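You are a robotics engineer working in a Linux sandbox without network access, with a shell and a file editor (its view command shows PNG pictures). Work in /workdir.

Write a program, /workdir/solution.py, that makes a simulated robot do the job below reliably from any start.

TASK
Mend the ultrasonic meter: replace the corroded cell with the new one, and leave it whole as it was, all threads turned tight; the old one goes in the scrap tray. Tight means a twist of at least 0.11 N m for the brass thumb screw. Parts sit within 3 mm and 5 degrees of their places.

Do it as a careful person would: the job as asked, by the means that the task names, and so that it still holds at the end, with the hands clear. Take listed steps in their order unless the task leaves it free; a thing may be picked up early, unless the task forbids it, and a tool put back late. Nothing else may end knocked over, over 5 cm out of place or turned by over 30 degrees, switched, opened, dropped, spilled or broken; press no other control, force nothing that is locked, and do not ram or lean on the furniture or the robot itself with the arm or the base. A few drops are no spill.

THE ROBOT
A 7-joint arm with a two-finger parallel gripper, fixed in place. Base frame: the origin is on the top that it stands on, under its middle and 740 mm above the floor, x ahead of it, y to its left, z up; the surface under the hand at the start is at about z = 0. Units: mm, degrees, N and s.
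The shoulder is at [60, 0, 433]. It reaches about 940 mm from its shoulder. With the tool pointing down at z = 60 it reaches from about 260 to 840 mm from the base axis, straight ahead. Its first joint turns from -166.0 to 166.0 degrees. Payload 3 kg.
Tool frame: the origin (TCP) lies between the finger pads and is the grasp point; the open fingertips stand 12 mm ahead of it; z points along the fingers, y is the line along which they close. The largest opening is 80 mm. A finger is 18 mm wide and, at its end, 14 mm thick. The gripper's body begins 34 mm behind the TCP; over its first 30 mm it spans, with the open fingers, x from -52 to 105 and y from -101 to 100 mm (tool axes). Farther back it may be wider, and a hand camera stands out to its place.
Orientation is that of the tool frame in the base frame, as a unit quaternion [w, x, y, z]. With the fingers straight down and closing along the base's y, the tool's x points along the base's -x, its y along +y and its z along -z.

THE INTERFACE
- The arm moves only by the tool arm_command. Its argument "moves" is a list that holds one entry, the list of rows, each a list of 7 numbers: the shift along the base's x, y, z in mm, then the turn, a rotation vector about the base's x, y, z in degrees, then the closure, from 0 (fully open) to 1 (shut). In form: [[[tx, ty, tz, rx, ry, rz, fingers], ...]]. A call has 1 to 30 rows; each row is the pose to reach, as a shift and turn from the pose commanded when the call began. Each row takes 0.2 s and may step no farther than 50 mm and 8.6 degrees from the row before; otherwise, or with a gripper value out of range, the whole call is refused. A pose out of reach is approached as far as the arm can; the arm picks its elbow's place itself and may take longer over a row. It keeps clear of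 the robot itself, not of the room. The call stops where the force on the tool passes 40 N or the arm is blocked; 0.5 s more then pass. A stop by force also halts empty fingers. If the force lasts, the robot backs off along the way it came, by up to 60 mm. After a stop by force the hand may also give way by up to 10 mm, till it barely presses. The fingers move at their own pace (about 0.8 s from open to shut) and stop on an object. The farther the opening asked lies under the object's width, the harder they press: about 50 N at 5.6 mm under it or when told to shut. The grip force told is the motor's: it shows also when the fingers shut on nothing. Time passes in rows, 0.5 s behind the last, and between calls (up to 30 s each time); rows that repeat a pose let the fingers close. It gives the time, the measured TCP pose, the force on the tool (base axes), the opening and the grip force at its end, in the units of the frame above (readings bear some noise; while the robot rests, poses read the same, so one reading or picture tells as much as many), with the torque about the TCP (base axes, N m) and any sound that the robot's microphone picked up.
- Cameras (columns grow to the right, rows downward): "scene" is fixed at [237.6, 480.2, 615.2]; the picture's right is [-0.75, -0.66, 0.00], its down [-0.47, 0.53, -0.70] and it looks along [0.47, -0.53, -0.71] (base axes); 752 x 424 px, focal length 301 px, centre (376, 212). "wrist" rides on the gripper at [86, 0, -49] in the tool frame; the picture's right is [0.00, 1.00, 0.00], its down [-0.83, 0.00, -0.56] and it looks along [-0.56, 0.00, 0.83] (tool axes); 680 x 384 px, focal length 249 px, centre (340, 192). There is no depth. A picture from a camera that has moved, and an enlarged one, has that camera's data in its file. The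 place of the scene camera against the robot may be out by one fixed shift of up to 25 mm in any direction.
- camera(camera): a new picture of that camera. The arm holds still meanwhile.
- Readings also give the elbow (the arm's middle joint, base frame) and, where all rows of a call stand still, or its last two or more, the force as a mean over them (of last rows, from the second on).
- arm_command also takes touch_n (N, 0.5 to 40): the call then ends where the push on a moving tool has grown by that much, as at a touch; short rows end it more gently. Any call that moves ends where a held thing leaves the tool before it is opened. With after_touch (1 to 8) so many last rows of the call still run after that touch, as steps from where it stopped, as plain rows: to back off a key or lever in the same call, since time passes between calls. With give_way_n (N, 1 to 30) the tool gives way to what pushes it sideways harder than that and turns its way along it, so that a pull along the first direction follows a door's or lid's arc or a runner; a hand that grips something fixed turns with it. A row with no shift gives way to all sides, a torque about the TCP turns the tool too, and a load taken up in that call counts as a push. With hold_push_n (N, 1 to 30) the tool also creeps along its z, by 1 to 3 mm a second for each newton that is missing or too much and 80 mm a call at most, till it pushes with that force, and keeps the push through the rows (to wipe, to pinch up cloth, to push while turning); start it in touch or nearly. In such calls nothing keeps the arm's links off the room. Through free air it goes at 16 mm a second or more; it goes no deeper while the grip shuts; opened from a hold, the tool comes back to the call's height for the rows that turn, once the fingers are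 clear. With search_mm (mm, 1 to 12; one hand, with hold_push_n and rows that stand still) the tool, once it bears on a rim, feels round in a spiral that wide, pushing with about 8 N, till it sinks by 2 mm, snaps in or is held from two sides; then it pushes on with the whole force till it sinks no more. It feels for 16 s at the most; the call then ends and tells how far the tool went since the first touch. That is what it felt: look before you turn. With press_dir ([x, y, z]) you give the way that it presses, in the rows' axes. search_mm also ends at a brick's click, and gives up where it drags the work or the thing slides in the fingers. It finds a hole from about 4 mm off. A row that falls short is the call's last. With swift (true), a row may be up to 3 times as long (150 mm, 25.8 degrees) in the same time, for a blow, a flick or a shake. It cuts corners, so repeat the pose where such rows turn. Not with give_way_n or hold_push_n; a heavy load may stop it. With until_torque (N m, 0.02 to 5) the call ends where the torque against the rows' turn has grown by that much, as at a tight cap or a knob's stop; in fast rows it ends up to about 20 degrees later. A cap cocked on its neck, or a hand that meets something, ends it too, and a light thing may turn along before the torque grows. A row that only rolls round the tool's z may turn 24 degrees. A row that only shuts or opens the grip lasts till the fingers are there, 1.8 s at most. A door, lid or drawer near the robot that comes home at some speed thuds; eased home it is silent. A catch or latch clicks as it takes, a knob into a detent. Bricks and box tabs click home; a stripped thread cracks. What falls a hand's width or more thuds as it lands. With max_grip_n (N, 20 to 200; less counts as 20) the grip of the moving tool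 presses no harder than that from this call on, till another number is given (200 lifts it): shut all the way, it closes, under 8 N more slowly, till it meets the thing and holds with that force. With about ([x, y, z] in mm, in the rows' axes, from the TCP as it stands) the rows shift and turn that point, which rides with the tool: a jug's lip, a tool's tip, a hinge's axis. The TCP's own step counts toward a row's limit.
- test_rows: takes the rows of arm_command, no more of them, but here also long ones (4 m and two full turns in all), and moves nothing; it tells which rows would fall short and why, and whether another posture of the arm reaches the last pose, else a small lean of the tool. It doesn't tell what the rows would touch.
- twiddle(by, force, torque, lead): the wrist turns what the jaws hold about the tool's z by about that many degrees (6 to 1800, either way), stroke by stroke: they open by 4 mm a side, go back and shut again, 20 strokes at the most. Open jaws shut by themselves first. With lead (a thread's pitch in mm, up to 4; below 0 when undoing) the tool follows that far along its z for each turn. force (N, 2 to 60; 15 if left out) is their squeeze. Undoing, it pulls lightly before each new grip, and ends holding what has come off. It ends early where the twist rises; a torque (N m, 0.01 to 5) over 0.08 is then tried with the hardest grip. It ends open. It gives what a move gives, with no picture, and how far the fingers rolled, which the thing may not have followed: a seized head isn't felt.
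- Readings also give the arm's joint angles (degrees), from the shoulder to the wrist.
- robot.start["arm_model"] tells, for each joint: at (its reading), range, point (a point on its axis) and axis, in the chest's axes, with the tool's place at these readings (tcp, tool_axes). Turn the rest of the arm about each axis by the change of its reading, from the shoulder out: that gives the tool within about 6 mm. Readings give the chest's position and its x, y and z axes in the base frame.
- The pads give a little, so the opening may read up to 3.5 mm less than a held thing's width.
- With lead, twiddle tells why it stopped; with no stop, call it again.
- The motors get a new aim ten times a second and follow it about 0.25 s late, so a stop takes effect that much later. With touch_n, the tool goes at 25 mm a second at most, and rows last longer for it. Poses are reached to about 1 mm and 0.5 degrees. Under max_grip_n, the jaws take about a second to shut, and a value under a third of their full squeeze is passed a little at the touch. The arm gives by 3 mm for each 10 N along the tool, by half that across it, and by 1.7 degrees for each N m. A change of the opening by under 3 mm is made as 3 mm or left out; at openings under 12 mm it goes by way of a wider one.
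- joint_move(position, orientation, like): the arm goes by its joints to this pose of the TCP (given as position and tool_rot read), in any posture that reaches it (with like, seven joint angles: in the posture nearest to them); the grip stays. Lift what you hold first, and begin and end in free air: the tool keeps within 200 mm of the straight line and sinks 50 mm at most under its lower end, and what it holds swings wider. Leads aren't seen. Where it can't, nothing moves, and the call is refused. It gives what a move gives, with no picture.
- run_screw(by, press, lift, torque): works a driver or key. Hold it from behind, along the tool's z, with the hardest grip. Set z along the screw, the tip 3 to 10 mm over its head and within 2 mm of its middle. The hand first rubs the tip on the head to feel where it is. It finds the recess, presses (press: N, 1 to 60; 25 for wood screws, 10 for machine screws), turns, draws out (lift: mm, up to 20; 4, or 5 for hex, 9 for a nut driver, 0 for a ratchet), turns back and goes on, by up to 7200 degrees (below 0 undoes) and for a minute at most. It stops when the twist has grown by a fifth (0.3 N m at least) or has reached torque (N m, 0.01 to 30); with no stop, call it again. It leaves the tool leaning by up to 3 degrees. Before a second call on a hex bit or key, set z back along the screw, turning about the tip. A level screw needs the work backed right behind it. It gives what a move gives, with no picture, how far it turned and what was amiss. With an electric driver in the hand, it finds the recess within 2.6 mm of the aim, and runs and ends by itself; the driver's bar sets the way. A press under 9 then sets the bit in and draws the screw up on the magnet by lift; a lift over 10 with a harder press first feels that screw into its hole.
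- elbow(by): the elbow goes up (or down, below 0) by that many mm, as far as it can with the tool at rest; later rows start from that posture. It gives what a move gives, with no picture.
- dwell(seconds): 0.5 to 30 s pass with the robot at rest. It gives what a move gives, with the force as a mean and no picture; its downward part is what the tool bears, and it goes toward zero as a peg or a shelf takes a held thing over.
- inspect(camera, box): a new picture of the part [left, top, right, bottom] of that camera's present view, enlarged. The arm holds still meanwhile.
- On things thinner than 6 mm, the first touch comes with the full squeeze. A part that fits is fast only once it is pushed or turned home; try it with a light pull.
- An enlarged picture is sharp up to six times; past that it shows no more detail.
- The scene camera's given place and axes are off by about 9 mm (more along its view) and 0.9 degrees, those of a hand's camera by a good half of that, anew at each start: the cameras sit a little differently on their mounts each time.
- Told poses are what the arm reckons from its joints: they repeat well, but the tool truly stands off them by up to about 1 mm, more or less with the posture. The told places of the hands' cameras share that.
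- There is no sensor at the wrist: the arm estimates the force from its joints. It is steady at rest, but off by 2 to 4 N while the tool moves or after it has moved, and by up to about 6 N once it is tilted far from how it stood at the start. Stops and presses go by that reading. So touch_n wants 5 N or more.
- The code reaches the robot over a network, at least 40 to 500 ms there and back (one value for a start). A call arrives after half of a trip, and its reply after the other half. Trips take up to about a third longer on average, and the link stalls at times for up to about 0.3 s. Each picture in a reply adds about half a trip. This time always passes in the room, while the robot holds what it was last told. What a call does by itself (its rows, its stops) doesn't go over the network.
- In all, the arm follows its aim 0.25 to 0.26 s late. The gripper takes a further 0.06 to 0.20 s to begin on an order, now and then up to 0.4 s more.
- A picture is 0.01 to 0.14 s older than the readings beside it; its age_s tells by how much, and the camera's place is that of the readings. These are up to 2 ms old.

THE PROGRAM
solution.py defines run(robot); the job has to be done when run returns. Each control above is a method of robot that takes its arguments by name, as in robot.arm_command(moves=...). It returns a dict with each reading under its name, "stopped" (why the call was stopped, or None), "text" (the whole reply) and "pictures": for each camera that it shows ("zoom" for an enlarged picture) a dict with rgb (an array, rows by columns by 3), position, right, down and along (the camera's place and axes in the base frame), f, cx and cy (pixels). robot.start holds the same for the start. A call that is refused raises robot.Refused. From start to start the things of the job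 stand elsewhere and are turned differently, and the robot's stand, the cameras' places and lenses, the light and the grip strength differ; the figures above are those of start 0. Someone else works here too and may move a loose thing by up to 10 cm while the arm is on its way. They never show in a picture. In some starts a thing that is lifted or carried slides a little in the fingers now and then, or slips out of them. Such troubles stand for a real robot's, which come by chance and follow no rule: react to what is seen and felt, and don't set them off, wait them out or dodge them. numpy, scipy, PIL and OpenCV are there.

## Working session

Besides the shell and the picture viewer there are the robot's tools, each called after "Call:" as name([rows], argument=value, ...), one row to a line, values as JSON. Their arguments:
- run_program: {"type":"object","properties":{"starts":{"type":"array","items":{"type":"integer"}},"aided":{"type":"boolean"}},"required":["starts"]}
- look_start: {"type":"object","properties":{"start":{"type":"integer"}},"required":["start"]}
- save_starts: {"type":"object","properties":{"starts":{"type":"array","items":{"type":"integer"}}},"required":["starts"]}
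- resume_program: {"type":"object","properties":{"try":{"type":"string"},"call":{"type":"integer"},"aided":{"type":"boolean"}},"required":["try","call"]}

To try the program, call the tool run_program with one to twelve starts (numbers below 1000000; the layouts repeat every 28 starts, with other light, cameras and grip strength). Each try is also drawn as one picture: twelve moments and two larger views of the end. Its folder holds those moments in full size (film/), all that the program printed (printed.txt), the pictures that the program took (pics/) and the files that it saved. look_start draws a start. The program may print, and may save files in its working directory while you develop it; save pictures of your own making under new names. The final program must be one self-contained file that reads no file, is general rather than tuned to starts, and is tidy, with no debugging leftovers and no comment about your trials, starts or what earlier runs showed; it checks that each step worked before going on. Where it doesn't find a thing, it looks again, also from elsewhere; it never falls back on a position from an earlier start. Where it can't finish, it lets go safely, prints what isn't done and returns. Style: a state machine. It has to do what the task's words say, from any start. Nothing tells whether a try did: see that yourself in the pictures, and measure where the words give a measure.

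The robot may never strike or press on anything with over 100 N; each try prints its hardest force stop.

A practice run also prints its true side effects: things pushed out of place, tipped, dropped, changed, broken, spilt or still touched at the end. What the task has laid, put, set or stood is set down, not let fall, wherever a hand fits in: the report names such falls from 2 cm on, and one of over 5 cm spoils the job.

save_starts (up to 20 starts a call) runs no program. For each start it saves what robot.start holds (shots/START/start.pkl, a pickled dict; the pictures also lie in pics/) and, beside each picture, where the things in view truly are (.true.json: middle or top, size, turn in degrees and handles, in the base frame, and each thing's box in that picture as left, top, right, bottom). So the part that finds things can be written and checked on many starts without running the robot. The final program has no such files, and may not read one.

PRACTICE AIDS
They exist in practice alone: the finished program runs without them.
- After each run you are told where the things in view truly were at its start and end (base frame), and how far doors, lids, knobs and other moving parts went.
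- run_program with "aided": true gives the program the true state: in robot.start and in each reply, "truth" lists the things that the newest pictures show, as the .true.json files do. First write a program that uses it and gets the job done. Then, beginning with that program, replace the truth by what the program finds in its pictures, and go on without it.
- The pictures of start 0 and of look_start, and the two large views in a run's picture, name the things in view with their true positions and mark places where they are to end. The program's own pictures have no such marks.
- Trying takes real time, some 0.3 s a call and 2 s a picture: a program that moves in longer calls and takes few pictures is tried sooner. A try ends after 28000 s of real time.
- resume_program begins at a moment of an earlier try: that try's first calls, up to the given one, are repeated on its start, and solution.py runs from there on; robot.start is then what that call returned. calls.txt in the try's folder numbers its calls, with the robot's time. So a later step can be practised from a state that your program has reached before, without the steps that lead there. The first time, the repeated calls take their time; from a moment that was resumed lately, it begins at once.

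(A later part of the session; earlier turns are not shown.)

```bash
cd /workdir && wc -l src/*.py && cat src/e_job.py
```

```text
  198 src/a_geom.py
  211 src/b_view.py
  359 src/c_find.py
  256 src/d_arm.py
  740 src/e_job.py
  110 src/z_dev.py
 1874 total


# ---------------------------------------------------------------- ways to grasp

@dataclass
class Grasp:
    """A way to take a cell: the tool's pose in the cell's frame, and the cell's in the tool's once it is centred."""
    cost: float
    tool: np.ndarray
    opening: float
    width: float
    in_hand: np.ndarray


# opening, shift across the cell, turn about the upright, lean about the cell's axis, cost
SIDE_GRIPS = [(34, 0, 0, 0, 0), (25, 0, 0, 0, 1)] + [
    (opening, side * shift, side * turn, side * lean, cost) for side in (-1, 1)
    for opening, shift, turn, lean, cost in ((50, 12, 0, 0, 5), (76, 25, 0, 0, 8), (25, 0, 0, 10, 5),
                                             (40, 0, 25, 0, 6), (48, 0, 38, 0, 12))]
# opening, shift along the cell, turn about the upright, cost
END_GRIPS = [(66, 0, 0, 0), (58, 0, 0, 1), (80, -11, 0, 4), (80, 11, 0, 4), (72, 0, -12, 6), (72, 0, 12, 6)]


@cache
def cell_grasps():
    """All the ways to take a lying cell, by its sides or by its ends, the plainest first."""
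    grasps = []
    for facing, height, tilt, along in grid((0, 180), (4.5, 6, 7.5, 9), (0, -12, 12, -24, 24, -36, 36),
                                            (0, -4, 4, -11, 11, -18, 18)):
        hand = motion(rz=facing) @ motion(ry=tilt) @ motion(z=height) @ DOWN
        for opening, shift, turn, lean, cost in SIDE_GRIPS:
            grasps.append(Grasp(cost + height + abs(tilt) + abs(along) / 2,
                                motion(along, shift, rx=lean) @ motion(rz=turn) @ hand,
                                opening, 2 * CELL_RADIUS, inverse(motion(along) @ hand)))
    for facing, height, tilt, shift in grid((90, 270), (4.5, 7, 10, 13, 16), range(-48, 49, 6), (0, -6, 6)):
        above = motion(shift, z=height) @ DOWN
        for opening, along, turn, cost in END_GRIPS:
            grasps.append(Grasp(cost + height + abs(tilt) / 2 + 2 * abs(shift) + 12,
                                motion(along, rz=facing + turn) @ motion(ry=tilt) @ above,
                                opening, CELL_LENGTH, inverse(motion(rz=facing) @ above)))
    return sorted(grasps, key=lambda grasp: grasp.cost)


def upright(pose):
    """The same long axis, rolled so that y is level."""
    return level(*place(pose), yaw_of(pose)) @ motion(ry=-np.degrees(np.arcsin(pose[2, 0])))


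def from_above(frame, height):
    """The tool pointing down at that height of a frame, facing the way along its x that suits the wrist."""
    return min((frame @ motion(z=height, rz=facing) @ DOWN for facing in (0, 180)), key=wrist_strain)


def first_found(poses):
    return next((pose for pose in poses if pose is not None), None)


# ---------------------------------------------------------------- the job

TRAVEL_Z = 380.0
COVER_REST_Y, COVER_CARRY_Z, COVER_DIP, COVER_OPENING = 57.0, 105.0, 13.0, 58.0
HOLDER_LEAN = 7.0
STROKE, STROKE_ROWS = 235.0, 10
TIGHT_TORQUES, FINAL_NIP = (0.15, 0.15, 0.125, 0.125), 44


class Job:
    """What is known of the bench, and one method for each state. A state returns the next one's name."""

    def __init__(self, robot):
        self.arm = Arm(robot)
        self.start_views = [View(picture) for picture in robot.start["pictures"].values()]
        self.meter = self.leaflet = None
        self.things = dict.fromkeys(SHAPES)  # where each loose thing last was
        self.screws = {1: "tight", -1: "tight"}
        self.cover_state = "on"  # or "parked", "astray", "in the way"
        self.surveyed = self.old_pulled = self.old_binned = self.new_seated = False
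        self.misses = 0  # close looks that showed no cell, or no room at it
        self.snags = []  # tool poses at which a cell could not be taken

    @property
    def wanted_cell(self):
        return "new cell" if self.old_binned else "old cell"

    @property
    def cover_home(self):
        return raised(self.meter, DECK_Z)

    @property
    def seat(self):
        """A cell's place in the holder, rolled so that the hand on it leans away from the parked cover."""
        return self.meter @ motion(z=CELL_SEAT_Z, rx=HOLDER_LEAN)

    def left_to_do(self):
        steps = [("the old cell is not in the scrap tray", self.old_binned),
                 ("the new cell is not in the meter", self.new_seated),
                 ("the cover is not on the meter", self.cover_state == "on"),
                 ("the thumb screws are not tight", all(state == "tight" for state in self.screws.values()))]
        return [words for words, done in steps if not done]

    def choose_step(self):
        screws = set(self.screws.values())
        if not self.surveyed:
            return "locate_meter"
        if not self.new_seated:
            if screws != {"loose"}:
                return "undo_screw"
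            if self.cover_state != "parked":
                return "fetch_cover"
            return "fetch_cell" if self.old_pulled else "pull_old_cell"
        if self.cover_state != "on":
            return "fetch_cover" if screws == {"loose"} else "undo_screw"
        if "loose" in screws:
            return "start_screw"
        return "tighten_screw" if "started" in screws else "withdraw"

    # ------------------------------------------------------------ getting about

    def obstacles(self, *without):
        """All that is known to be in the way, but for what is held and what is named."""
        without += (self.arm.load.name,) if self.arm.load else ()
        solids = [(np.eye(4), box) for box in ROBOT_STAND + [TABLE] * ("table" not in without)]
        solids += [(self.meter, box) for box in METER_PARTS + CELL_HOLDER + SCREW_STAND + PEG_STRIP]
        if self.leaflet is not None:
            solids += [(self.leaflet @ pose, box) for pose, box in leaflet_solids()]
        for name, pose in self.things.items():
            if pose is not None and name not in without:
                solids += [(pose, box) for box in SHAPES[name]]
        return pack(solids)

    def room(self, tool, obstacles, opening=None):
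        return gap(pack(self.arm.solids(tool, opening)), obstacles)

    def ways(self, start, goal):
        """Corners by which to get to a goal, the lowest first. A load may also go round an end of the meter."""
        yield [start, goal]
        for z in np.arange(max(start[2, 3], goal[2, 3]), TRAVEL_Z + 6, 6):
            first, last = raised(start, z - start[2, 3]), raised(goal, z - goal[2, 3])
            yield [first, last]
            for x in (-125, 125) if self.arm.load and z < 200 else ():
                corner = motion(*apply(self.meter, (x, -10, z)) - place(first)) @ first
                if reachable(corner) and distance(first, corner) + distance(corner, last) < distance(first, last) + 90:
                    yield [first, corner, last]

    def sagging(self, way, floor, obstacles):
        """The same way, let down toward a height wherever there is room: a load that slips has not far to fall."""
        poses = way[:1] + [pose for a, b in zip(way, way[1:]) for pose in straight_way(a, b, 18)]
        sags = []
        for pose in poses:
            depths = np.linspace(0, pose[2, 3] - floor, 12)
            sags.append(max(itertools.takewhile(lambda depth: self.room(raised(pose, -depth), obstacles) > 12, depths),
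                            default=0))
        return [raised(pose, -sag) for pose, sag in zip(poses, ndimage.minimum_filter1d(sags, 3))]

    def travel(self, goal):
        """Go to a pose by the lowest way that keeps clear of everything known."""
        start, obstacles = self.arm.pose, self.obstacles()
        margin, step = (15.0, 20.0) if self.arm.load else (8.0, 40.0)
        if distance(start, goal) < 12:
            margin = max(min(margin, self.room(start, obstacles) - 1, self.room(goal, obstacles) - 1), 2.0)
        for way in self.ways(start, goal):
            poses = (pose for a, b in zip(way, way[1:]) for pose in straight_way(a, b, 12, 6))
            if all(self.room(pose, obstacles) > margin for pose in poses):
                break
        if self.arm.load:
            way = self.sagging(way, min(start[2, 3], goal[2, 3]), obstacles)
        self.arm.move(*[pose for pose in way if min(distance(pose, start), distance(pose, goal)) > 1], goal, step=step)

    def lookout(self, point, z, wrist):
        """A clear pose at least that high above a point, drawn in toward the robot as far as the arm needs."""
        offset = np.asarray(point)[:2] - SHOULDER
        tool = tool_at((*(SHOULDER + np.clip(np.linalg.norm(offset), 330, 720) * unit(offset)), z), wrist)
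        while self.meter is not None and tool[2, 3] < TRAVEL_Z and self.room(tool, self.obstacles()) < 20:
            tool = raised(tool, 20)
        return tool

    def search(self, name, find):
        """Look for a loose thing above its last place, then from all round. Gives the view that showed it."""
        last = self.things[name]
        spots = [] if last is None else [(place(last), last[2, 3] + 150, wrist_angle(self.arm.pose))]
        spots += [] if last is None else [(place(last), 240, wrist) for wrist in (70, -50, -170)]
        spots += [(place(self.meter), 320, wrist) for wrist in (-170, -50, 70)]
        spots += [(apply(self.meter, (x, y, 0)), 280, wrist)
                  for x, y, wrist in ((220, 0, -170), (120, -150, -50), (-150, -120, 70), (-180, 90, -50),
                                      (90, 120, -170), (220, 0, 10), (0, -120, 60), (-100, 100, 60))]
        for point, z, wrist in spots:
            self.travel(self.lookout(point, z, np.clip(wrist, -170, 70)))
            view = self.arm.look()
            pose = find(view)
            if pose is not None:
                self.things[name] = pose
                return view
        raise Unfinished(f"the {name} was not found")

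    def free_spot(self, yaws, z, opening):
        """A pose for the held thing on the open table in front of the meter, with its origin at height z."""
        load, obstacles, here = self.arm.load, self.obstacles("table"), place(self.arm.pose)[:2]
        others = [pose for name, pose in self.things.items()
                  if name in ("cover", self.wanted_cell) and name != load.name and pose is not None]
        choices = []
        for x, y, yaw in grid(range(-240, 261, 20), range(-160, 61, 20), yaws):
            spot = self.meter @ level(x, y, z, yaw)
            tool, crowding = spot @ inverse(load.pose), sum(max(190 - distance(spot, other), 0) for other in others)
            choices.append((np.linalg.norm(place(spot)[:2] - here) + abs(yaw) + 3 * crowding
                            + 10 * wrist_strain(tool), tool))
        for margin in (14, 6):
            for _, tool in sorted(choices, key=lambda choice: choice[0]):
                if reachable(tool) and self.room(tool, obstacles, opening) > margin:
                    return tool @ load.pose
        raise Unfinished("there is no free place on the table")

    def take(self, tool, load):
        """Go down to a tool pose with open fingers and shut them on the thing."""
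        arm = self.arm
        left = arm.feel(tool, 9)
        if left > 4:
            raise Blocked("the fingers met something on the way down")
        if left > 0.8 and arm.reading["stopped"]:
            arm.move(raised(arm.pose, 1))
        arm.shut(200)
        if not arm.holds(load.width):
            raise Blocked(f"the fingers did not close on the {load.name}")
        arm.load = load

    def release(self, opening, rise):
        """Let go of the held thing and draw the hand up."""
        self.things[self.arm.load.name] = self.arm.held
        self.arm.open(opening)
        self.arm.move(raised(self.arm.pose, rise))

    def close_look(self, pose, box, margin):
        return self.arm.look_at(apply(pose, corners_of(grown(box, margin))))

    # ------------------------------------------------------------ getting to know the bench

    def locate_meter(self):
        arm = self.arm
        if arm.behind_mast:
            arm.pass_mast()
        arm.rise(TRAVEL_Z)
        if arm.elbow_lean > 170:
            return "unwind_arm"
        spots = [(place(pose), 0) for view in self.start_views for pose in find_meter(view, 0.75)[:2]]
        spots += [(place(arm.pose), wrist) for wrist in (-45, 45, -135, -90, 0, 70, -170)]
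        for spot, wrist in spots:
            arm.move(self.lookout(spot, TRAVEL_Z, wrist))
            if any(self.confirm_meter(meter) for meter in find_meter(arm.look(), 0.75)[:2]):
                return "survey"
        raise Unfinished("the meter was not found")

    def confirm_meter(self, meter):
        """Look at a likely meter till two views agree; a drawing or a chance likeness doesn't stay in place."""
        earlier = [meter]
        for wrist in (65.0, -55.0, -170.0):
            self.arm.move(self.lookout(place(meter), TRAVEL_Z, wrist))
            view = self.arm.look()
            found = find_meter(view, 0.9)[:3]
            for pose, other in itertools.product(found, earlier):
                if distance(pose, other) < 35 and abs(wrap(yaw_of(pose) - yaw_of(other))) < 12:
                    self.set_meter(pose)
                    self.arm.cast = view.cast
                    return True
            earlier += found
        return False

    def set_meter(self, meter):
        self.meter = meter
        self.things.update({"cover": self.cover_home, "old cell": self.seat})

    def survey(self):
        arm, views = self.arm, []
        for wrist in (65.0, -55.0, -170.0):
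            self.travel(self.lookout(place(self.meter), 340.0, wrist))
            arm.lift_elbow(25)
            views.append(arm.look())
        self.leaflet = find_leaflet(views, self.meter)
        self.calibrate_camera()
        for view in views:
            view.pose = view.told @ motion(*arm.mount_error)
        self.leaflet = find_leaflet(views, self.meter)
        self.things["scrap tray"] = first_found(find_tray(view) for view in views)
        self.things["new cell"] = first_found(find_cell(view, "new cell", self.meter, self.leaflet) for view in views)
        self.surveyed = True
        return "choose_step"

    def calibrate_camera(self):
        arm, sightings = self.arm, []
        for wrist, x, z in ((-170, 75, 185), (-110, -35, 175), (-50, 75, 175), (10, -35, 190), (70, 75, 180)):
            self.travel(tool_at(apply(self.meter, (x, 45, z)), wrist))
            arm.lift_elbow(25)
            view = self.close_look(self.meter, (*LCD, LCD_Z, LCD_Z), 24)
            view.blockers += [(self.cover_home, box) for box in [grown(COVER_BOX, 1)] + HEAD_BOXES]
            rough = match_lcd(view, self.meter, 26, np.arange(-6, 6.1, 1.5))
            pose, share = fit_outline([view], lcd_outline, rough, (5, 5, 8, 1, 1, 3), (3, 1.5, 0.8), dark_line=True)
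            if share > 0.7:
                sightings.append((view, pose))
        if len(sightings) < 3:
            raise Blocked("the display was not made out")
< truncated lines 306-440 >
... - COVER_OPENING / 2, back)
        self.travel(raised(tool, 25))
        if arm.feel(tool, 9) < 4:
            arm.feel(raised(tool, -68, back), 10)
        return "back_off"

    def measure_held_cover(self):
        guess = self.arm.held
        cover = fit_cover(self.close_look(guess, COVER_BOX, 8), guess, (8, 1.2, 5, 2, 8, 1.5))
        if cover is not None:
            self.arm.load.pose = inverse(self.arm.pose) @ cover

    def ease_cover(self, goal):
        """Level the cover and feel its way to a pose close by, looking how it lies in the fingers."""
        arm = self.arm
        for attempt in range(5):
            x, y, z = place(arm.held)
            arm.move(arm.bringing(level(x, y, max(z + attempt, goal[2, 3]), yaw_of(arm.held))), step=6)
            arm.feel(arm.bringing(goal), 10)
            self.measure_held_cover()
            if misfit(COVER_BOX, arm.held, goal) < 2:
                return
        raise Blocked("the cover does not get to its place")

    def cross_holder(self, goal):
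        """Take the cover across the holder with its back edge let down, so that it doesn't topple if it slips."""
        arm, dip = self.arm, motion(y=-COVER_WIDTH / 2, rx=-COVER_DIP) @ motion(y=COVER_WIDTH / 2)
        self.measure_held_cover()
        here = level(*place(arm.held)[:2], goal[2, 3], yaw_of(arm.held))
        for tool in (arm.bringing(here @ dip), arm.bringing(goal @ dip)):
            if gap(pack(hand_solids(tool, COVER_WIDTH)), self.obstacles()) < 5 or arm.feel(tool, 10) > 2:
                break

    def set_cover_down(self, goal):
        """Carry the cover low and set it down; gives how far from that pose it then lies."""
        arm = self.arm
        over = raised(goal, COVER_CARRY_Z - goal[2, 3] if goal[2, 3] > 60 else 22)
        if min(arm.held[2, 3], goal[2, 3]) < 60:
            self.travel(arm.bringing(raised(over, 10)))
        else:
            self.cross_holder(over)
        self.measure_held_cover()
        self.ease_cover(over)
        self.ease_cover(raised(goal, 9))
        arm.move(arm.bringing(raised(goal, 8)))
        down = arm.bringing(raised(goal, -1.5))
        if arm.feel(down, 12, step=2) > 4:
            arm.feel(down, 12, step=2)
        self.release(COVER_OPENING, 45)
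        return misfit(COVER_BOX, self.things["cover"], goal) if self.measure_cover() else np.inf

    def park_cover(self):
        """The cover rests on the meter's flat top, a short way off, unless it has to go on the table."""
        if self.cover_state != "in the way" and self.arm.held[2, 3] > 60:
            goal = self.meter @ motion(y=COVER_REST_Y, z=LCD_Z)
        else:
            goal = self.free_spot((0,), 0, COVER_OPENING)
        if self.set_cover_down(goal) < 4:
            self.cover_state = "parked"
        return "choose_step"

    def seat_cover(self):
        if self.set_cover_down(self.cover_home) < 2.5:
            self.things["cover"], self.cover_state = self.cover_home, "on"
        return "choose_step"

    # ------------------------------------------------------------ the cells

    def suits_holder(self, in_hand, width, obstacles, leeway=0):
        """Whether a cell that is held in that way can be pressed into the holder."""
        tool = self.seat @ inverse(in_hand)
        return (width < CELL_LENGTH and reachable(tool) and wrist_strain(tool) < 6 + leeway
                and tilt_of(tool) < 16 + 2 * leeway and gap(pack(hand_solids(tool, 25, width)), obstacles) > 1 - leeway)

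    def grasp_risk(self, cell, grasp, obstacles):
        """A cost for little room on the way down, for shoving the cell into things, and for having failed before."""
        tool = cell @ grasp.tool
        hand, wrist = pack(hand_solids(raised(tool, 3), grasp.opening, 0)), pack(wrist_solids(tool))
        before, after = (min(gap(pack([(raised(upright(pose), 2), CELL_BOX)]), obstacles), 0)
                         for pose in (cell, tool @ grasp.in_hand))
        failures = sum(distance(tool, snag) < 7 and abs(tool[:3, 1] @ snag[:3, 1]) > 0.99 for snag in self.snags)
        return (3 * max(3 - gap(hand, obstacles), 0) + max(40 - gap(wrist, obstacles), 0) / 2
                + 3 * max(before - after, 0) + 15 * failures)

    def plan_cell_grasp(self, name):
        """The plainest way to take a cell that leaves the hand clear of all else, or None."""
        cell, obstacles, best = self.things[name], self.obstacles(name), (np.inf, None)
        for grasp in cell_grasps():
            if grasp.cost > best[0]:
                break
            tool = cell @ grasp.tool
            if reachable(tool) and gap(pack(hand_solids(tool, grasp.opening, 0)), obstacles) > 0.8:
                cost = grasp.cost + wrist_strain(tool) + self.grasp_risk(cell, grasp, obstacles)
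                if name == "new cell":
                    direct = self.suits_holder(grasp.in_hand, grasp.width, obstacles)
                    cost += wrist_strain(self.seat @ inverse(grasp.in_hand)) if direct else 14
                best = min(best, (cost, grasp), key=lambda plan: plan[0])
        return best[1]

    def in_tray(self, pose):
        tray = self.things["scrap tray"]
        return tray is not None and np.all(np.abs(place(inverse(tray) @ pose)) < (62, 42, TRAY_HEIGHT))

    def fetch_cell(self):
        arm, name = self.arm, self.wanted_cell
        far = self.search(name, lambda view: find_cell(view, name, self.meter, self.leaflet))
        rough, grasp = self.things[name], self.plan_cell_grasp(name)
        if name == "old cell" and self.in_tray(rough):
            return "check_tray"
        arm.open(grasp.opening if grasp else 50)
        if grasp and self.misses % 2 == 0:
            over = raised(rough @ grasp.tool, 50)
        else:
            over = self.lookout(place(rough), 80, wrist_angle(arm.pose))
        self.travel(raised(over, 20 * (self.misses % 3)))
        near = self.close_look(rough, CELL_BOX, 18)
        cell = find_cell(near, name, self.meter, self.leaflet, [rough])
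        if cell is None or distance(cell, rough) > 12:
            self.things[name] = rough if cell is None else cell
            self.misses += cell is None
            return "fetch_cell"
        cell, _ = fit_outline([near, far], cell_outline, cell, (4, 4, 4, .01, 5, 6), (3, 1.5, 1))
        self.things[name] = cell = upright(raised(cell, max(CELL_RADIUS - cell[2, 3], 0)))
        grasp = self.plan_cell_grasp(name)
        if grasp is None:
            self.misses += 1
            if distance(cell, self.things["cover"]) < 190:
                self.cover_state = "in the way"
            raise Blocked(f"the fingers find no room at the {name}")
        tool = cell @ grasp.tool
        arm.open(grasp.opening)
        self.snags.append(tool)
        self.travel(raised(tool, 28))
        self.take(tool, Load(name, grasp.width, grasp.in_hand))
        self.snags, self.misses = [], 0
        arm.move(raised(tool, 25), step=8)
        return "insert_cell" if self.old_binned else "bin_old_cell"

    def pull_old_cell(self):
        grasp = from_above(self.seat, 4.5)
        self.arm.open(25)
        self.travel(raised(grasp, 28))
        self.old_pulled = True
        self.take(grasp, Load("old cell", 2 * CELL_RADIUS, inverse(grasp) @ self.seat))
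        self.arm.move(raised(grasp, 25), step=4)
        return "bin_old_cell"

    def plan_drop(self):
        """A tool pose that holds the cell just over the tray's floor."""
        arm, obstacles, choices = self.arm, self.obstacles("scrap tray"), []
        for x, y, yaw, tilt in grid((0, -22, 22), (0, -10, 10), range(0, 360, 15), (0, -10, 10, -20, 20)):
            z = TRAY_FLOOR + CELL_RADIUS + 3 + 26 * np.sin(np.radians(abs(tilt)))
            tool = arm.bringing(self.things["scrap tray"] @ level(x, y, z, yaw) @ motion(ry=tilt))
            roll = abs(wrist_angle(tool) - wrist_angle(arm.pose))
            across = abs(np.sin(np.radians(yaw))) * (20 if arm.load.width < CELL_LENGTH else 200)
            choices.append((abs(x) + 3 * abs(y) + 4 * abs(tilt) + 0.1 * roll + across + 3 * wrist_strain(tool), tool))
        for _, tool in sorted(choices, key=lambda choice: choice[0]):
            if reachable(tool) and self.room(tool, obstacles, arm.width + 9) > 6:
                return tool
        raise Blocked("the tray is out of reach")

    def bin_old_cell(self):
        arm, tray = self.arm, self.things["scrap tray"]
        if tray is not None:
            self.travel(raised(self.plan_drop(), 38))
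            tray = find_tray(arm.look())
        if tray is not None and distance(tray, self.things["scrap tray"]) < 15:
            self.things["scrap tray"] = tray
        else:
            self.search("scrap tray", find_tray)
        drop = self.plan_drop()
        self.travel(raised(drop, 38))
        if arm.feel(drop, 7) > 15:
            raise Blocked("the cell met something over the tray")
        self.release(arm.width + 9, 100)
        return "check_tray"

    def check_tray(self):
        self.arm.open(COVER_OPENING)
        tray = self.things["scrap tray"]
        view = self.close_look(tray, TRAY_PARTS[-1], 25)
        floor = apply(tray, grid(range(-62, 63, 2), range(-42, 43, 2), [TRAY_FLOOR + CELL_RADIUS]))
        area = 4 * np.count_nonzero(view.sample(view.hue_map("brown"), view.project(floor)) > 0.06)
        self.old_binned = area > 120
        return "choose_step"

    def lay_cell_down(self):
        """Put the cell on the open table, where it can be taken as the holder needs."""
        arm, opening = self.arm, self.arm.width + 10
        goal = arm.bringing(self.free_spot(range(-90, 91, 30), CELL_RADIUS + 0.5, opening))
        self.travel(raised(goal, 20))
        arm.feel(goal, 7)
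        self.release(opening, 30)
        return "choose_step"

    def measure_held_cell(self):
        """See how the cell lies in the fingers; gives whether it can go into the holder like that."""
        arm = self.arm
        cell = fit_held_cell(self.close_look(arm.held, CELL_BOX, 10), arm.held)
        if cell is not None:
            arm.load.pose = inverse(arm.pose) @ cell
        return cell is not None and self.suits_holder(arm.load.pose, arm.load.width, self.obstacles(), leeway=2)

    def insert_cell(self):
        arm, seat = self.arm, self.seat
        if not self.suits_holder(arm.load.pose, arm.load.width, self.obstacles(), leeway=1):
            return "lay_cell_down"
        self.travel(arm.bringing(motion(*(-45 * self.meter[:3, 1])) @ raised(seat, 34)))
        for height in (34, 21):
            if not self.measure_held_cell():
                return "lay_cell_down"
            arm.move(arm.bringing(raised(seat, height)), step=15)
        self.measure_held_cell()
        arm.move(arm.bringing(raised(seat, 19)))
        arm.feel(arm.bringing(raised(seat, -6)), 22, step=2.5)
        if arm.held[2, 3] > seat[2, 3] + 4:
            arm.move(raised(arm.pose, 20), step=5)
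            return "insert_cell"
        arm.move(arm.pose)
        self.release(25, 25)
        return "check_cell"

    def check_cell(self):
        """Press the cell home with the shut fingertips, and see that it lies the right way round."""
        arm, seat = self.arm, upright(self.seat)
        on_top = from_above(seat, CELL_RADIUS + FINGERTIP)
        arm.open(6)
        arm.move(raised(on_top, 10))
        arm.feel(raised(on_top, -6), 18, step=2.5)
        proud = arm.pose[2, 3] - on_top[2, 3]
        arm.move(raised(on_top, 42))
        arm.open(COVER_OPENING)
        cell = find_cell(self.close_look(seat, CELL_BOX, 12), "new cell", self.meter, self.leaflet)
        self.new_seated = cell is not None and -3 < proud < 1.5 and misfit((-25, 25, 0, 0, 0, 0), cell, seat) < 3
        return "choose_step"

    # ------------------------------------------------------------ ending, and mishaps

    def withdraw(self):
        self.travel(self.lookout(place(self.meter), 280, -45))
        return "done"

    def draw_clear(self):
        arm = self.arm
        if not arm.load and (arm.reading["gripper_force"] > 3 or arm.closure == 1):
            arm.open(np.clip(arm.width + 9, 25, 80))
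        arm.follow(straight_way(arm.pose, raised(arm.pose, np.clip(TRAVEL_Z - arm.pose[2, 3], 0, 35)), 10))

    def back_off(self):
        """Get clear after a mishap; what is still held is set down, to be taken afresh."""
        if self.arm.load and self.arm.load.name == "cover":
            return "park_cover"
        self.draw_clear()
        self.arm.lift_elbow(120)
        return "lay_cell_down" if self.arm.load else "choose_step"

    def unwind_arm(self):
        """Take the hand high up and bring the arm back into its plain posture."""
        arm = self.arm
        self.draw_clear()
        with suppress(Stuck):
            arm.move(raised(arm.pose, max(TRAVEL_Z - arm.pose[2, 3], 0)))
        if arm.pose[2, 3] > LEAFLET_HEIGHT + 70:
            goal = self.lookout(place(arm.pose), TRAVEL_Z, np.clip(wrist_angle(arm.pose), -110, 20))
            arm.swing(goal, (azimuth(goal), 0, 0, 125, 0, 55, wrist_angle(goal)))
        return "back_off" if arm.load else "choose_step"

    def give_up(self, mishaps):
        """Set down what is held, let go and take the hand away."""
        arm = self.arm
        with suppress(*mishaps):
            if arm.load:
                getattr(self, self.back_off())()
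        with suppress(*mishaps):
            if arm.load:
                arm.feel(raised(arm.pose, FINGERTIP - arm.pose[2, 3]), 7)
                arm.open(min(arm.width + 10, 80))
        with suppress(*mishaps):
            self.draw_clear()


# Each state, and how often it may be entered before the job is given up.
STATES = {"locate_meter": 5, "survey": 3, "choose_step": 90, "undo_screw": 10, "fetch_cover": 16, "park_cover": 8,
          "pull_old_cell": 3, "bin_old_cell": 10, "check_tray": 5, "fetch_cell": 24, "lay_cell_down": 8,
          "insert_cell": 12, "check_cell": 6, "seat_cover": 8, "start_screw": 8, "tighten_screw": 6, "withdraw": 3,
          "back_off": 24, "right_cover": 4, "unwind_arm": 6}


def run(robot):
    job, state, visits = Job(robot), "locate_meter", Counter()
    setbacks = (Blocked, robot.Refused, ValueError, cv2.error)  # the last two come from fits that break down
    try:
        while state != "done":
            visits[state] += 1
            if visits[state] > STATES[state]:
                raise Unfinished(f"the step {state} failed again and again")
            try:
                state = getattr(job, state)()
            except Dropped as dropped:
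                name, pose = dropped.args
                job.things[name], state = pose, "back_off"
            except Stuck:
                state = "unwind_arm"
            except setbacks:
                state = "back_off"
    except Unfinished as reason:
        job.give_up(setbacks + (Dropped, Unfinished))
        print(f"Stopped: {reason}. Not done: {'; '.join(job.left_to_do()) or 'the hand is not back'}.")
```

```bash
cd /workdir && sed -n 300,445p src/e_job.py
```

```text
        self.set_meter(meter)

    # ------------------------------------------------------------ the thumb screws

    def screw_pose(self, end, out, wrist):
        """The tool on the head of a screw that stands out by that many mm."""
        return tool_at(apply(self.meter, (end * SCREW_X, 0, DECK_Z + COVER_HEIGHT + 14 + out)), wrist)

    def reach_screw(self, end, out, wrist):
        goal = self.screw_pose(end, out, wrist)
        self.arm.open(30)
        self.travel(raised(goal, 28))
        if self.arm.feel(goal, 9) > 3:
            raise Blocked("the fingers met something at a screw")

    def stroke(self, way, grip):
        """Grip the head, turn it (1 undoes, -1 tightens) along its thread, let go and roll back."""
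        rise, opened = way * THREAD_PITCH * STROKE / 360, 1 - 28 / 80
        shares = np.arange(1, STROKE_ROWS + 1) / STROKE_ROWS
        turn = [[0, 0, rise * share, 0, 0, way * STROKE * share, 1.0] for share in shares]
        back = [[0, 0, rise, 0, 0, way * STROKE * (1 - share), opened] for share in (0, *shares, 1)]
        self.arm.shut(grip)
        if not self.arm.holds(2 * HEAD_RADIUS):
            raise Blocked("the fingers did not close on a screw's head")
        stopped = self.arm.rows(turn + turn[-1:] + back)
        if stopped:
            raise Blocked(stopped)

    def screw_is_held(self):
        """Try the screw between the fingers with a light pull."""
        arm = self.arm
        arm.shut(200)
        start = arm.aim
        held = arm.feel(raised(start, 3.5), 8, step=1.2) > 1.8
        arm.open(28)
        arm.move(start)
        return held

    def leave_screw(self, end, state):
        self.screws[end] = state
        self.arm.move(raised(self.arm.pose, 28))
        return "choose_step"

    def undo_screw(self):
        end = next(end for end, state in self.screws.items() if state != "loose")
        fresh = self.screws[end] == "tight"
        self.reach_screw(end, 0 if fresh else THREAD_PITCH * THREAD_ANGLE / 360, 70)
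        self.screws[end] = "started"
        for _ in range(int(THREAD_ANGLE / STROKE) if fresh else 0):
            self.stroke(1, 200)
        for _ in range(12):
            self.stroke(1, 200)
            if not self.screw_is_held():
                return self.leave_screw(end, "loose")
        raise Blocked("a screw does not come off its thread")

    def start_screw(self):
        end = next(end for end, state in self.screws.items() if state == "loose")
        self.reach_screw(end, THREAD_PITCH * THREAD_ANGLE / 360, -165)
        self.stroke(-1, 20)
        for _ in range(3):
            self.stroke(-1, 20)
            if self.screw_is_held():
                return self.leave_screw(end, "started")
        self.cover_state = "astray"
        raise Blocked("a screw does not take its thread")

    def tighten_screw(self):
        arm = self.arm
        end = next(end for end, state in reversed(self.screws.items()) if state == "started")
        strokes = int(THREAD_ANGLE / STROKE) - 2
        self.reach_screw(end, THREAD_PITCH * strokes * STROKE / 360, -165)
        for _ in range(strokes):
            self.stroke(-1, 20)
        for torque in TIGHT_TORQUES:
            arm.move(self.screw_pose(end, 0.3, -100))
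            words = arm.twiddle(by=720, force=15, torque=torque, lead=THREAD_PITCH)
            if "rose to the torque" in words:
                arm.shut(200)
                arm.follow([arm.aim @ motion(rz=turn) for turn in range(4, FINAL_NIP + 1, 4)])
                arm.open(30)
                return self.leave_screw(end, "tight")
        raise Blocked("a screw does not come tight")

    # ------------------------------------------------------------ the cover

    def measure_cover(self):
        """Look closely at the lying cover; gives whether it was made out."""
        guess = self.things["cover"]
        cover = fit_cover(self.close_look(guess, COVER_BOX, 10), guess, (5, 4, 4, 4, 5, 4))
        if cover is not None:
            self.things["cover"] = cover
        return cover is not None

    def plan_cover_grasp(self):
        """The plainest tool pose on the cover that leaves the hand clear of all else."""
        cover, obstacles = self.things["cover"], self.obstacles("cover")
        for lean, along, height in grid((0, -7, 7, -14, 14, -21, 21), (0, -15, 15), (23, 27, 31)):
            tool = from_above(cover @ motion(along), height) @ motion(rx=lean)
            if reachable(tool) and gap(pack(hand_solids(tool, COVER_OPENING, COVER_WIDTH)), obstacles) > 1.5:
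                return tool
        raise Blocked("the fingers find no room at the cover")

    def fetch_cover(self):
        arm, last = self.arm, self.things["cover"]
        arm.open(COVER_OPENING)
        if self.cover_state != "on":
            self.search("cover", lambda view: find_cover(view, last))
        if self.cover_state != "in the way":
            self.cover_state = "astray"
        if tilt_of(self.things["cover"]) > 42:
            return "right_cover"
        self.travel(raised(self.plan_cover_grasp(), 45, self.things["cover"][:3, 2]))
        if not self.measure_cover():
            return "fetch_cover"
        cover, grasp = self.things["cover"], self.plan_cover_grasp()
        in_hand = inverse(grasp) @ cover
        arm.move(raised(grasp, 20, cover[:3, 2]))
        self.take(grasp, Load("cover", COVER_WIDTH, in_hand))
        if arm.feel(raised(arm.pose, 12), 14, step=2.5) > 4 and misfit(COVER_BOX, cover, self.cover_home) < 3:
            arm.move(grasp)
            self.release(COVER_OPENING, 30)
            self.cover_state, self.screws = "on", dict.fromkeys(self.screws, "started")
            return "choose_step"
        arm.move(raised(grasp, max(COVER_CARRY_Z - cover[2, 3], 12) if cover[2, 3] > 60 else 22), step=8)
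        return "seat_cover" if self.new_seated and tilt_of(in_hand) < 3 else "park_cover"

    def right_cover(self):
        """Tip a cover that has fallen over back onto its rim, with one fingertip against its top."""
        arm, cover = self.arm, self.things["cover"]
        corners, back = apply(cover, corners_of(COVER_BOX)), unit(cover[:3, 2] * (1, 1, 0))
        middle = corners.mean(0)
        tool = from_above(level(*middle[:2], corners[:, 2].max(), yaw_of(cover)), FINGERTIP - 11)
        tool = raised(tool, ((corners - middle) @ back).max() + 5 - COVER_OPENING / 2, back)
        self.travel(raised(tool, 25))
        if arm.feel(tool, 9) < 4:
            arm.feel(raised(tool, -68, back), 10)
        return "back_off"

    def measure_held_cover(self):
        guess = self.arm.held
        cover = fit_cover(self.close_look(guess, COVER_BOX, 8), guess, (8, 1.2, 5, 2, 8, 1.5))
        if cover is not None:
            self.arm.load.pose = inverse(self.arm.pose) @ cover

    def ease_cover(self, goal):
```

```bash
cd /workdir && ls runs/107_start8033 runs/107_start8033/pics | head -120; sed -n 130,185p runs/107_start8033/calls.txt | cut -c1-220; cat t24.py
```

```text
runs/107_start8033:
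calls.txt
film
film.png
log.txt
margins.txt
pics
printed.txt
rec.pkl
solution.py

runs/107_start8033/pics:
000_scene.json
000_scene.png
000_wrist.json
000_wrist.png
003_wrist.json
003_wrist.png
006_wrist.json
006_wrist.png
008_wrist.json
008_wrist.png
011_wrist.json
011_wrist.png
013_wrist.json
013_wrist.png
016_zoom.json
016_zoom.png
018_zoom.json
018_zoom.png
021_zoom.json
021_zoom.png
023_zoom.json
023_zoom.png
026_zoom.json
026_zoom.png
103_zoom.json
103_zoom.png
110_zoom.json
110_zoom.png
114_zoom.json
114_zoom.png
117_zoom.json
117_zoom.png
120_zoom.json
120_zoom.png
125_zoom.json
125_zoom.png
138_wrist.json
138_wrist.png
142_zoom.json
142_zoom.png
148_wrist.json
148_wrist.png
155_zoom.json
155_zoom.png
157_wrist.json
157_wrist.png
161_zoom.json
161_zoom.png
172_wrist.json
172_wrist.png
176_zoom.json
176_zoom.png
187_wrist.json
187_wrist.png
190_zoom.json
190_zoom.png
192_wrist.json
192_wrist.png
195_zoom.json
195_zoom.png
201_zoom.json
201_zoom.png
203_zoom.json
203_zoom.png
205_zoom.json
205_zoom.png
217_zoom.json
217_zoom.png
219_wrist.json
219_wrist.png
221_wrist.json
221_wrist.png
223_wrist.json
223_wrist.png
226_wrist.json
226_wrist.png
228_wrist.json
228_wrist.png
230_wrist.json
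230_wrist.png
232_wrist.json
232_wrist.png
235_wrist.json
235_wrist.png
238_wrist.json
238_wrist.png
240_wrist.json
240_wrist.png
242_wrist.json
242_wrist.png
244_wrist.json
244_wrist.png
246_wrist.json
246_wrist.png
249_wrist.json
249_wrist.png
251_wrist.json
251_wrist.png
130 270.6 s arm_command
131 270.7 s inspect
132 272.4 s arm_command
133 274.8 s arm_command
134 275.8 s arm_command
135 277.4 s arm_command
136 283.7 s arm_command
137 284.7 s arm_command
138 285.7 s arm_command
139 287.2 s arm_command
140 288.7 s arm_command
141 288.8 s camera
142 299.4 s arm_command
143 303.8 s arm_command
144 303.9 s inspect
145 314.7 s arm_command
146 316.9 s arm_command
147 318.6 s arm_command
148 320.2 s arm_command
149 323.0 s arm_command
150 325.0 s arm_command
151 326.0 s arm_command
152 327.0 s arm_command
153 328.4 s arm_command
154 328.4 s camera
155 330.2 s arm_command
156 333.4 s arm_command
157 333.5 s inspect
158 335.5 s arm_command
159 335.6 s camera
160 339.0 s arm_command
161 339.1 s inspect
162 340.7 s arm_command
163 343.0 s arm_command
164 344.4 s arm_command
165 346.0 s arm_command
166 349.5 s arm_command
167 349.6 s inspect
168 351.3 s arm_command
169 351.4 s inspect
170 352.4 s arm_command
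171 352.5 s inspect
172 353.6 s arm_command
173 356.4 s arm_command
174 357.4 s arm_command
175 358.4 s arm_command
176 359.4 s arm_command
177 360.4 s arm_command
178 361.4 s arm_command
179 363.5 s arm_command
180 364.7 s arm_command
181 365.9 s arm_command
182 366.0 s inspect
183 368.4 s arm_command
184 368.4 s camera
185 372.0 s arm_command
import sys,glob,cv2,numpy as np
# t24.py RUNDIR first last out
d,a,b,out=sys.argv[1],int(sys.argv[2]),int(sys.argv[3]),sys.argv[4]
ims=[]
for f in sorted(glob.glob('runs/'+d+'/pics/*.png')):
    n=int(f.split('/')[-1][:3])
    if a<=n<=b:
        im=cv2.resize(cv2.imread(f),(380,215),interpolation=cv2.INTER_AREA)
        cv2.putText(im,f.split('/')[-1],(4,16),0,.5,(0,255,255),2); ims.append(im)
while len(ims)%4: ims.append(np.zeros_like(ims[0]))
cv2.imwrite('pics/'+out,np.vstack([np.hstack(ims[i:i+4]) for i in range(0,len(ims),4)]))
```

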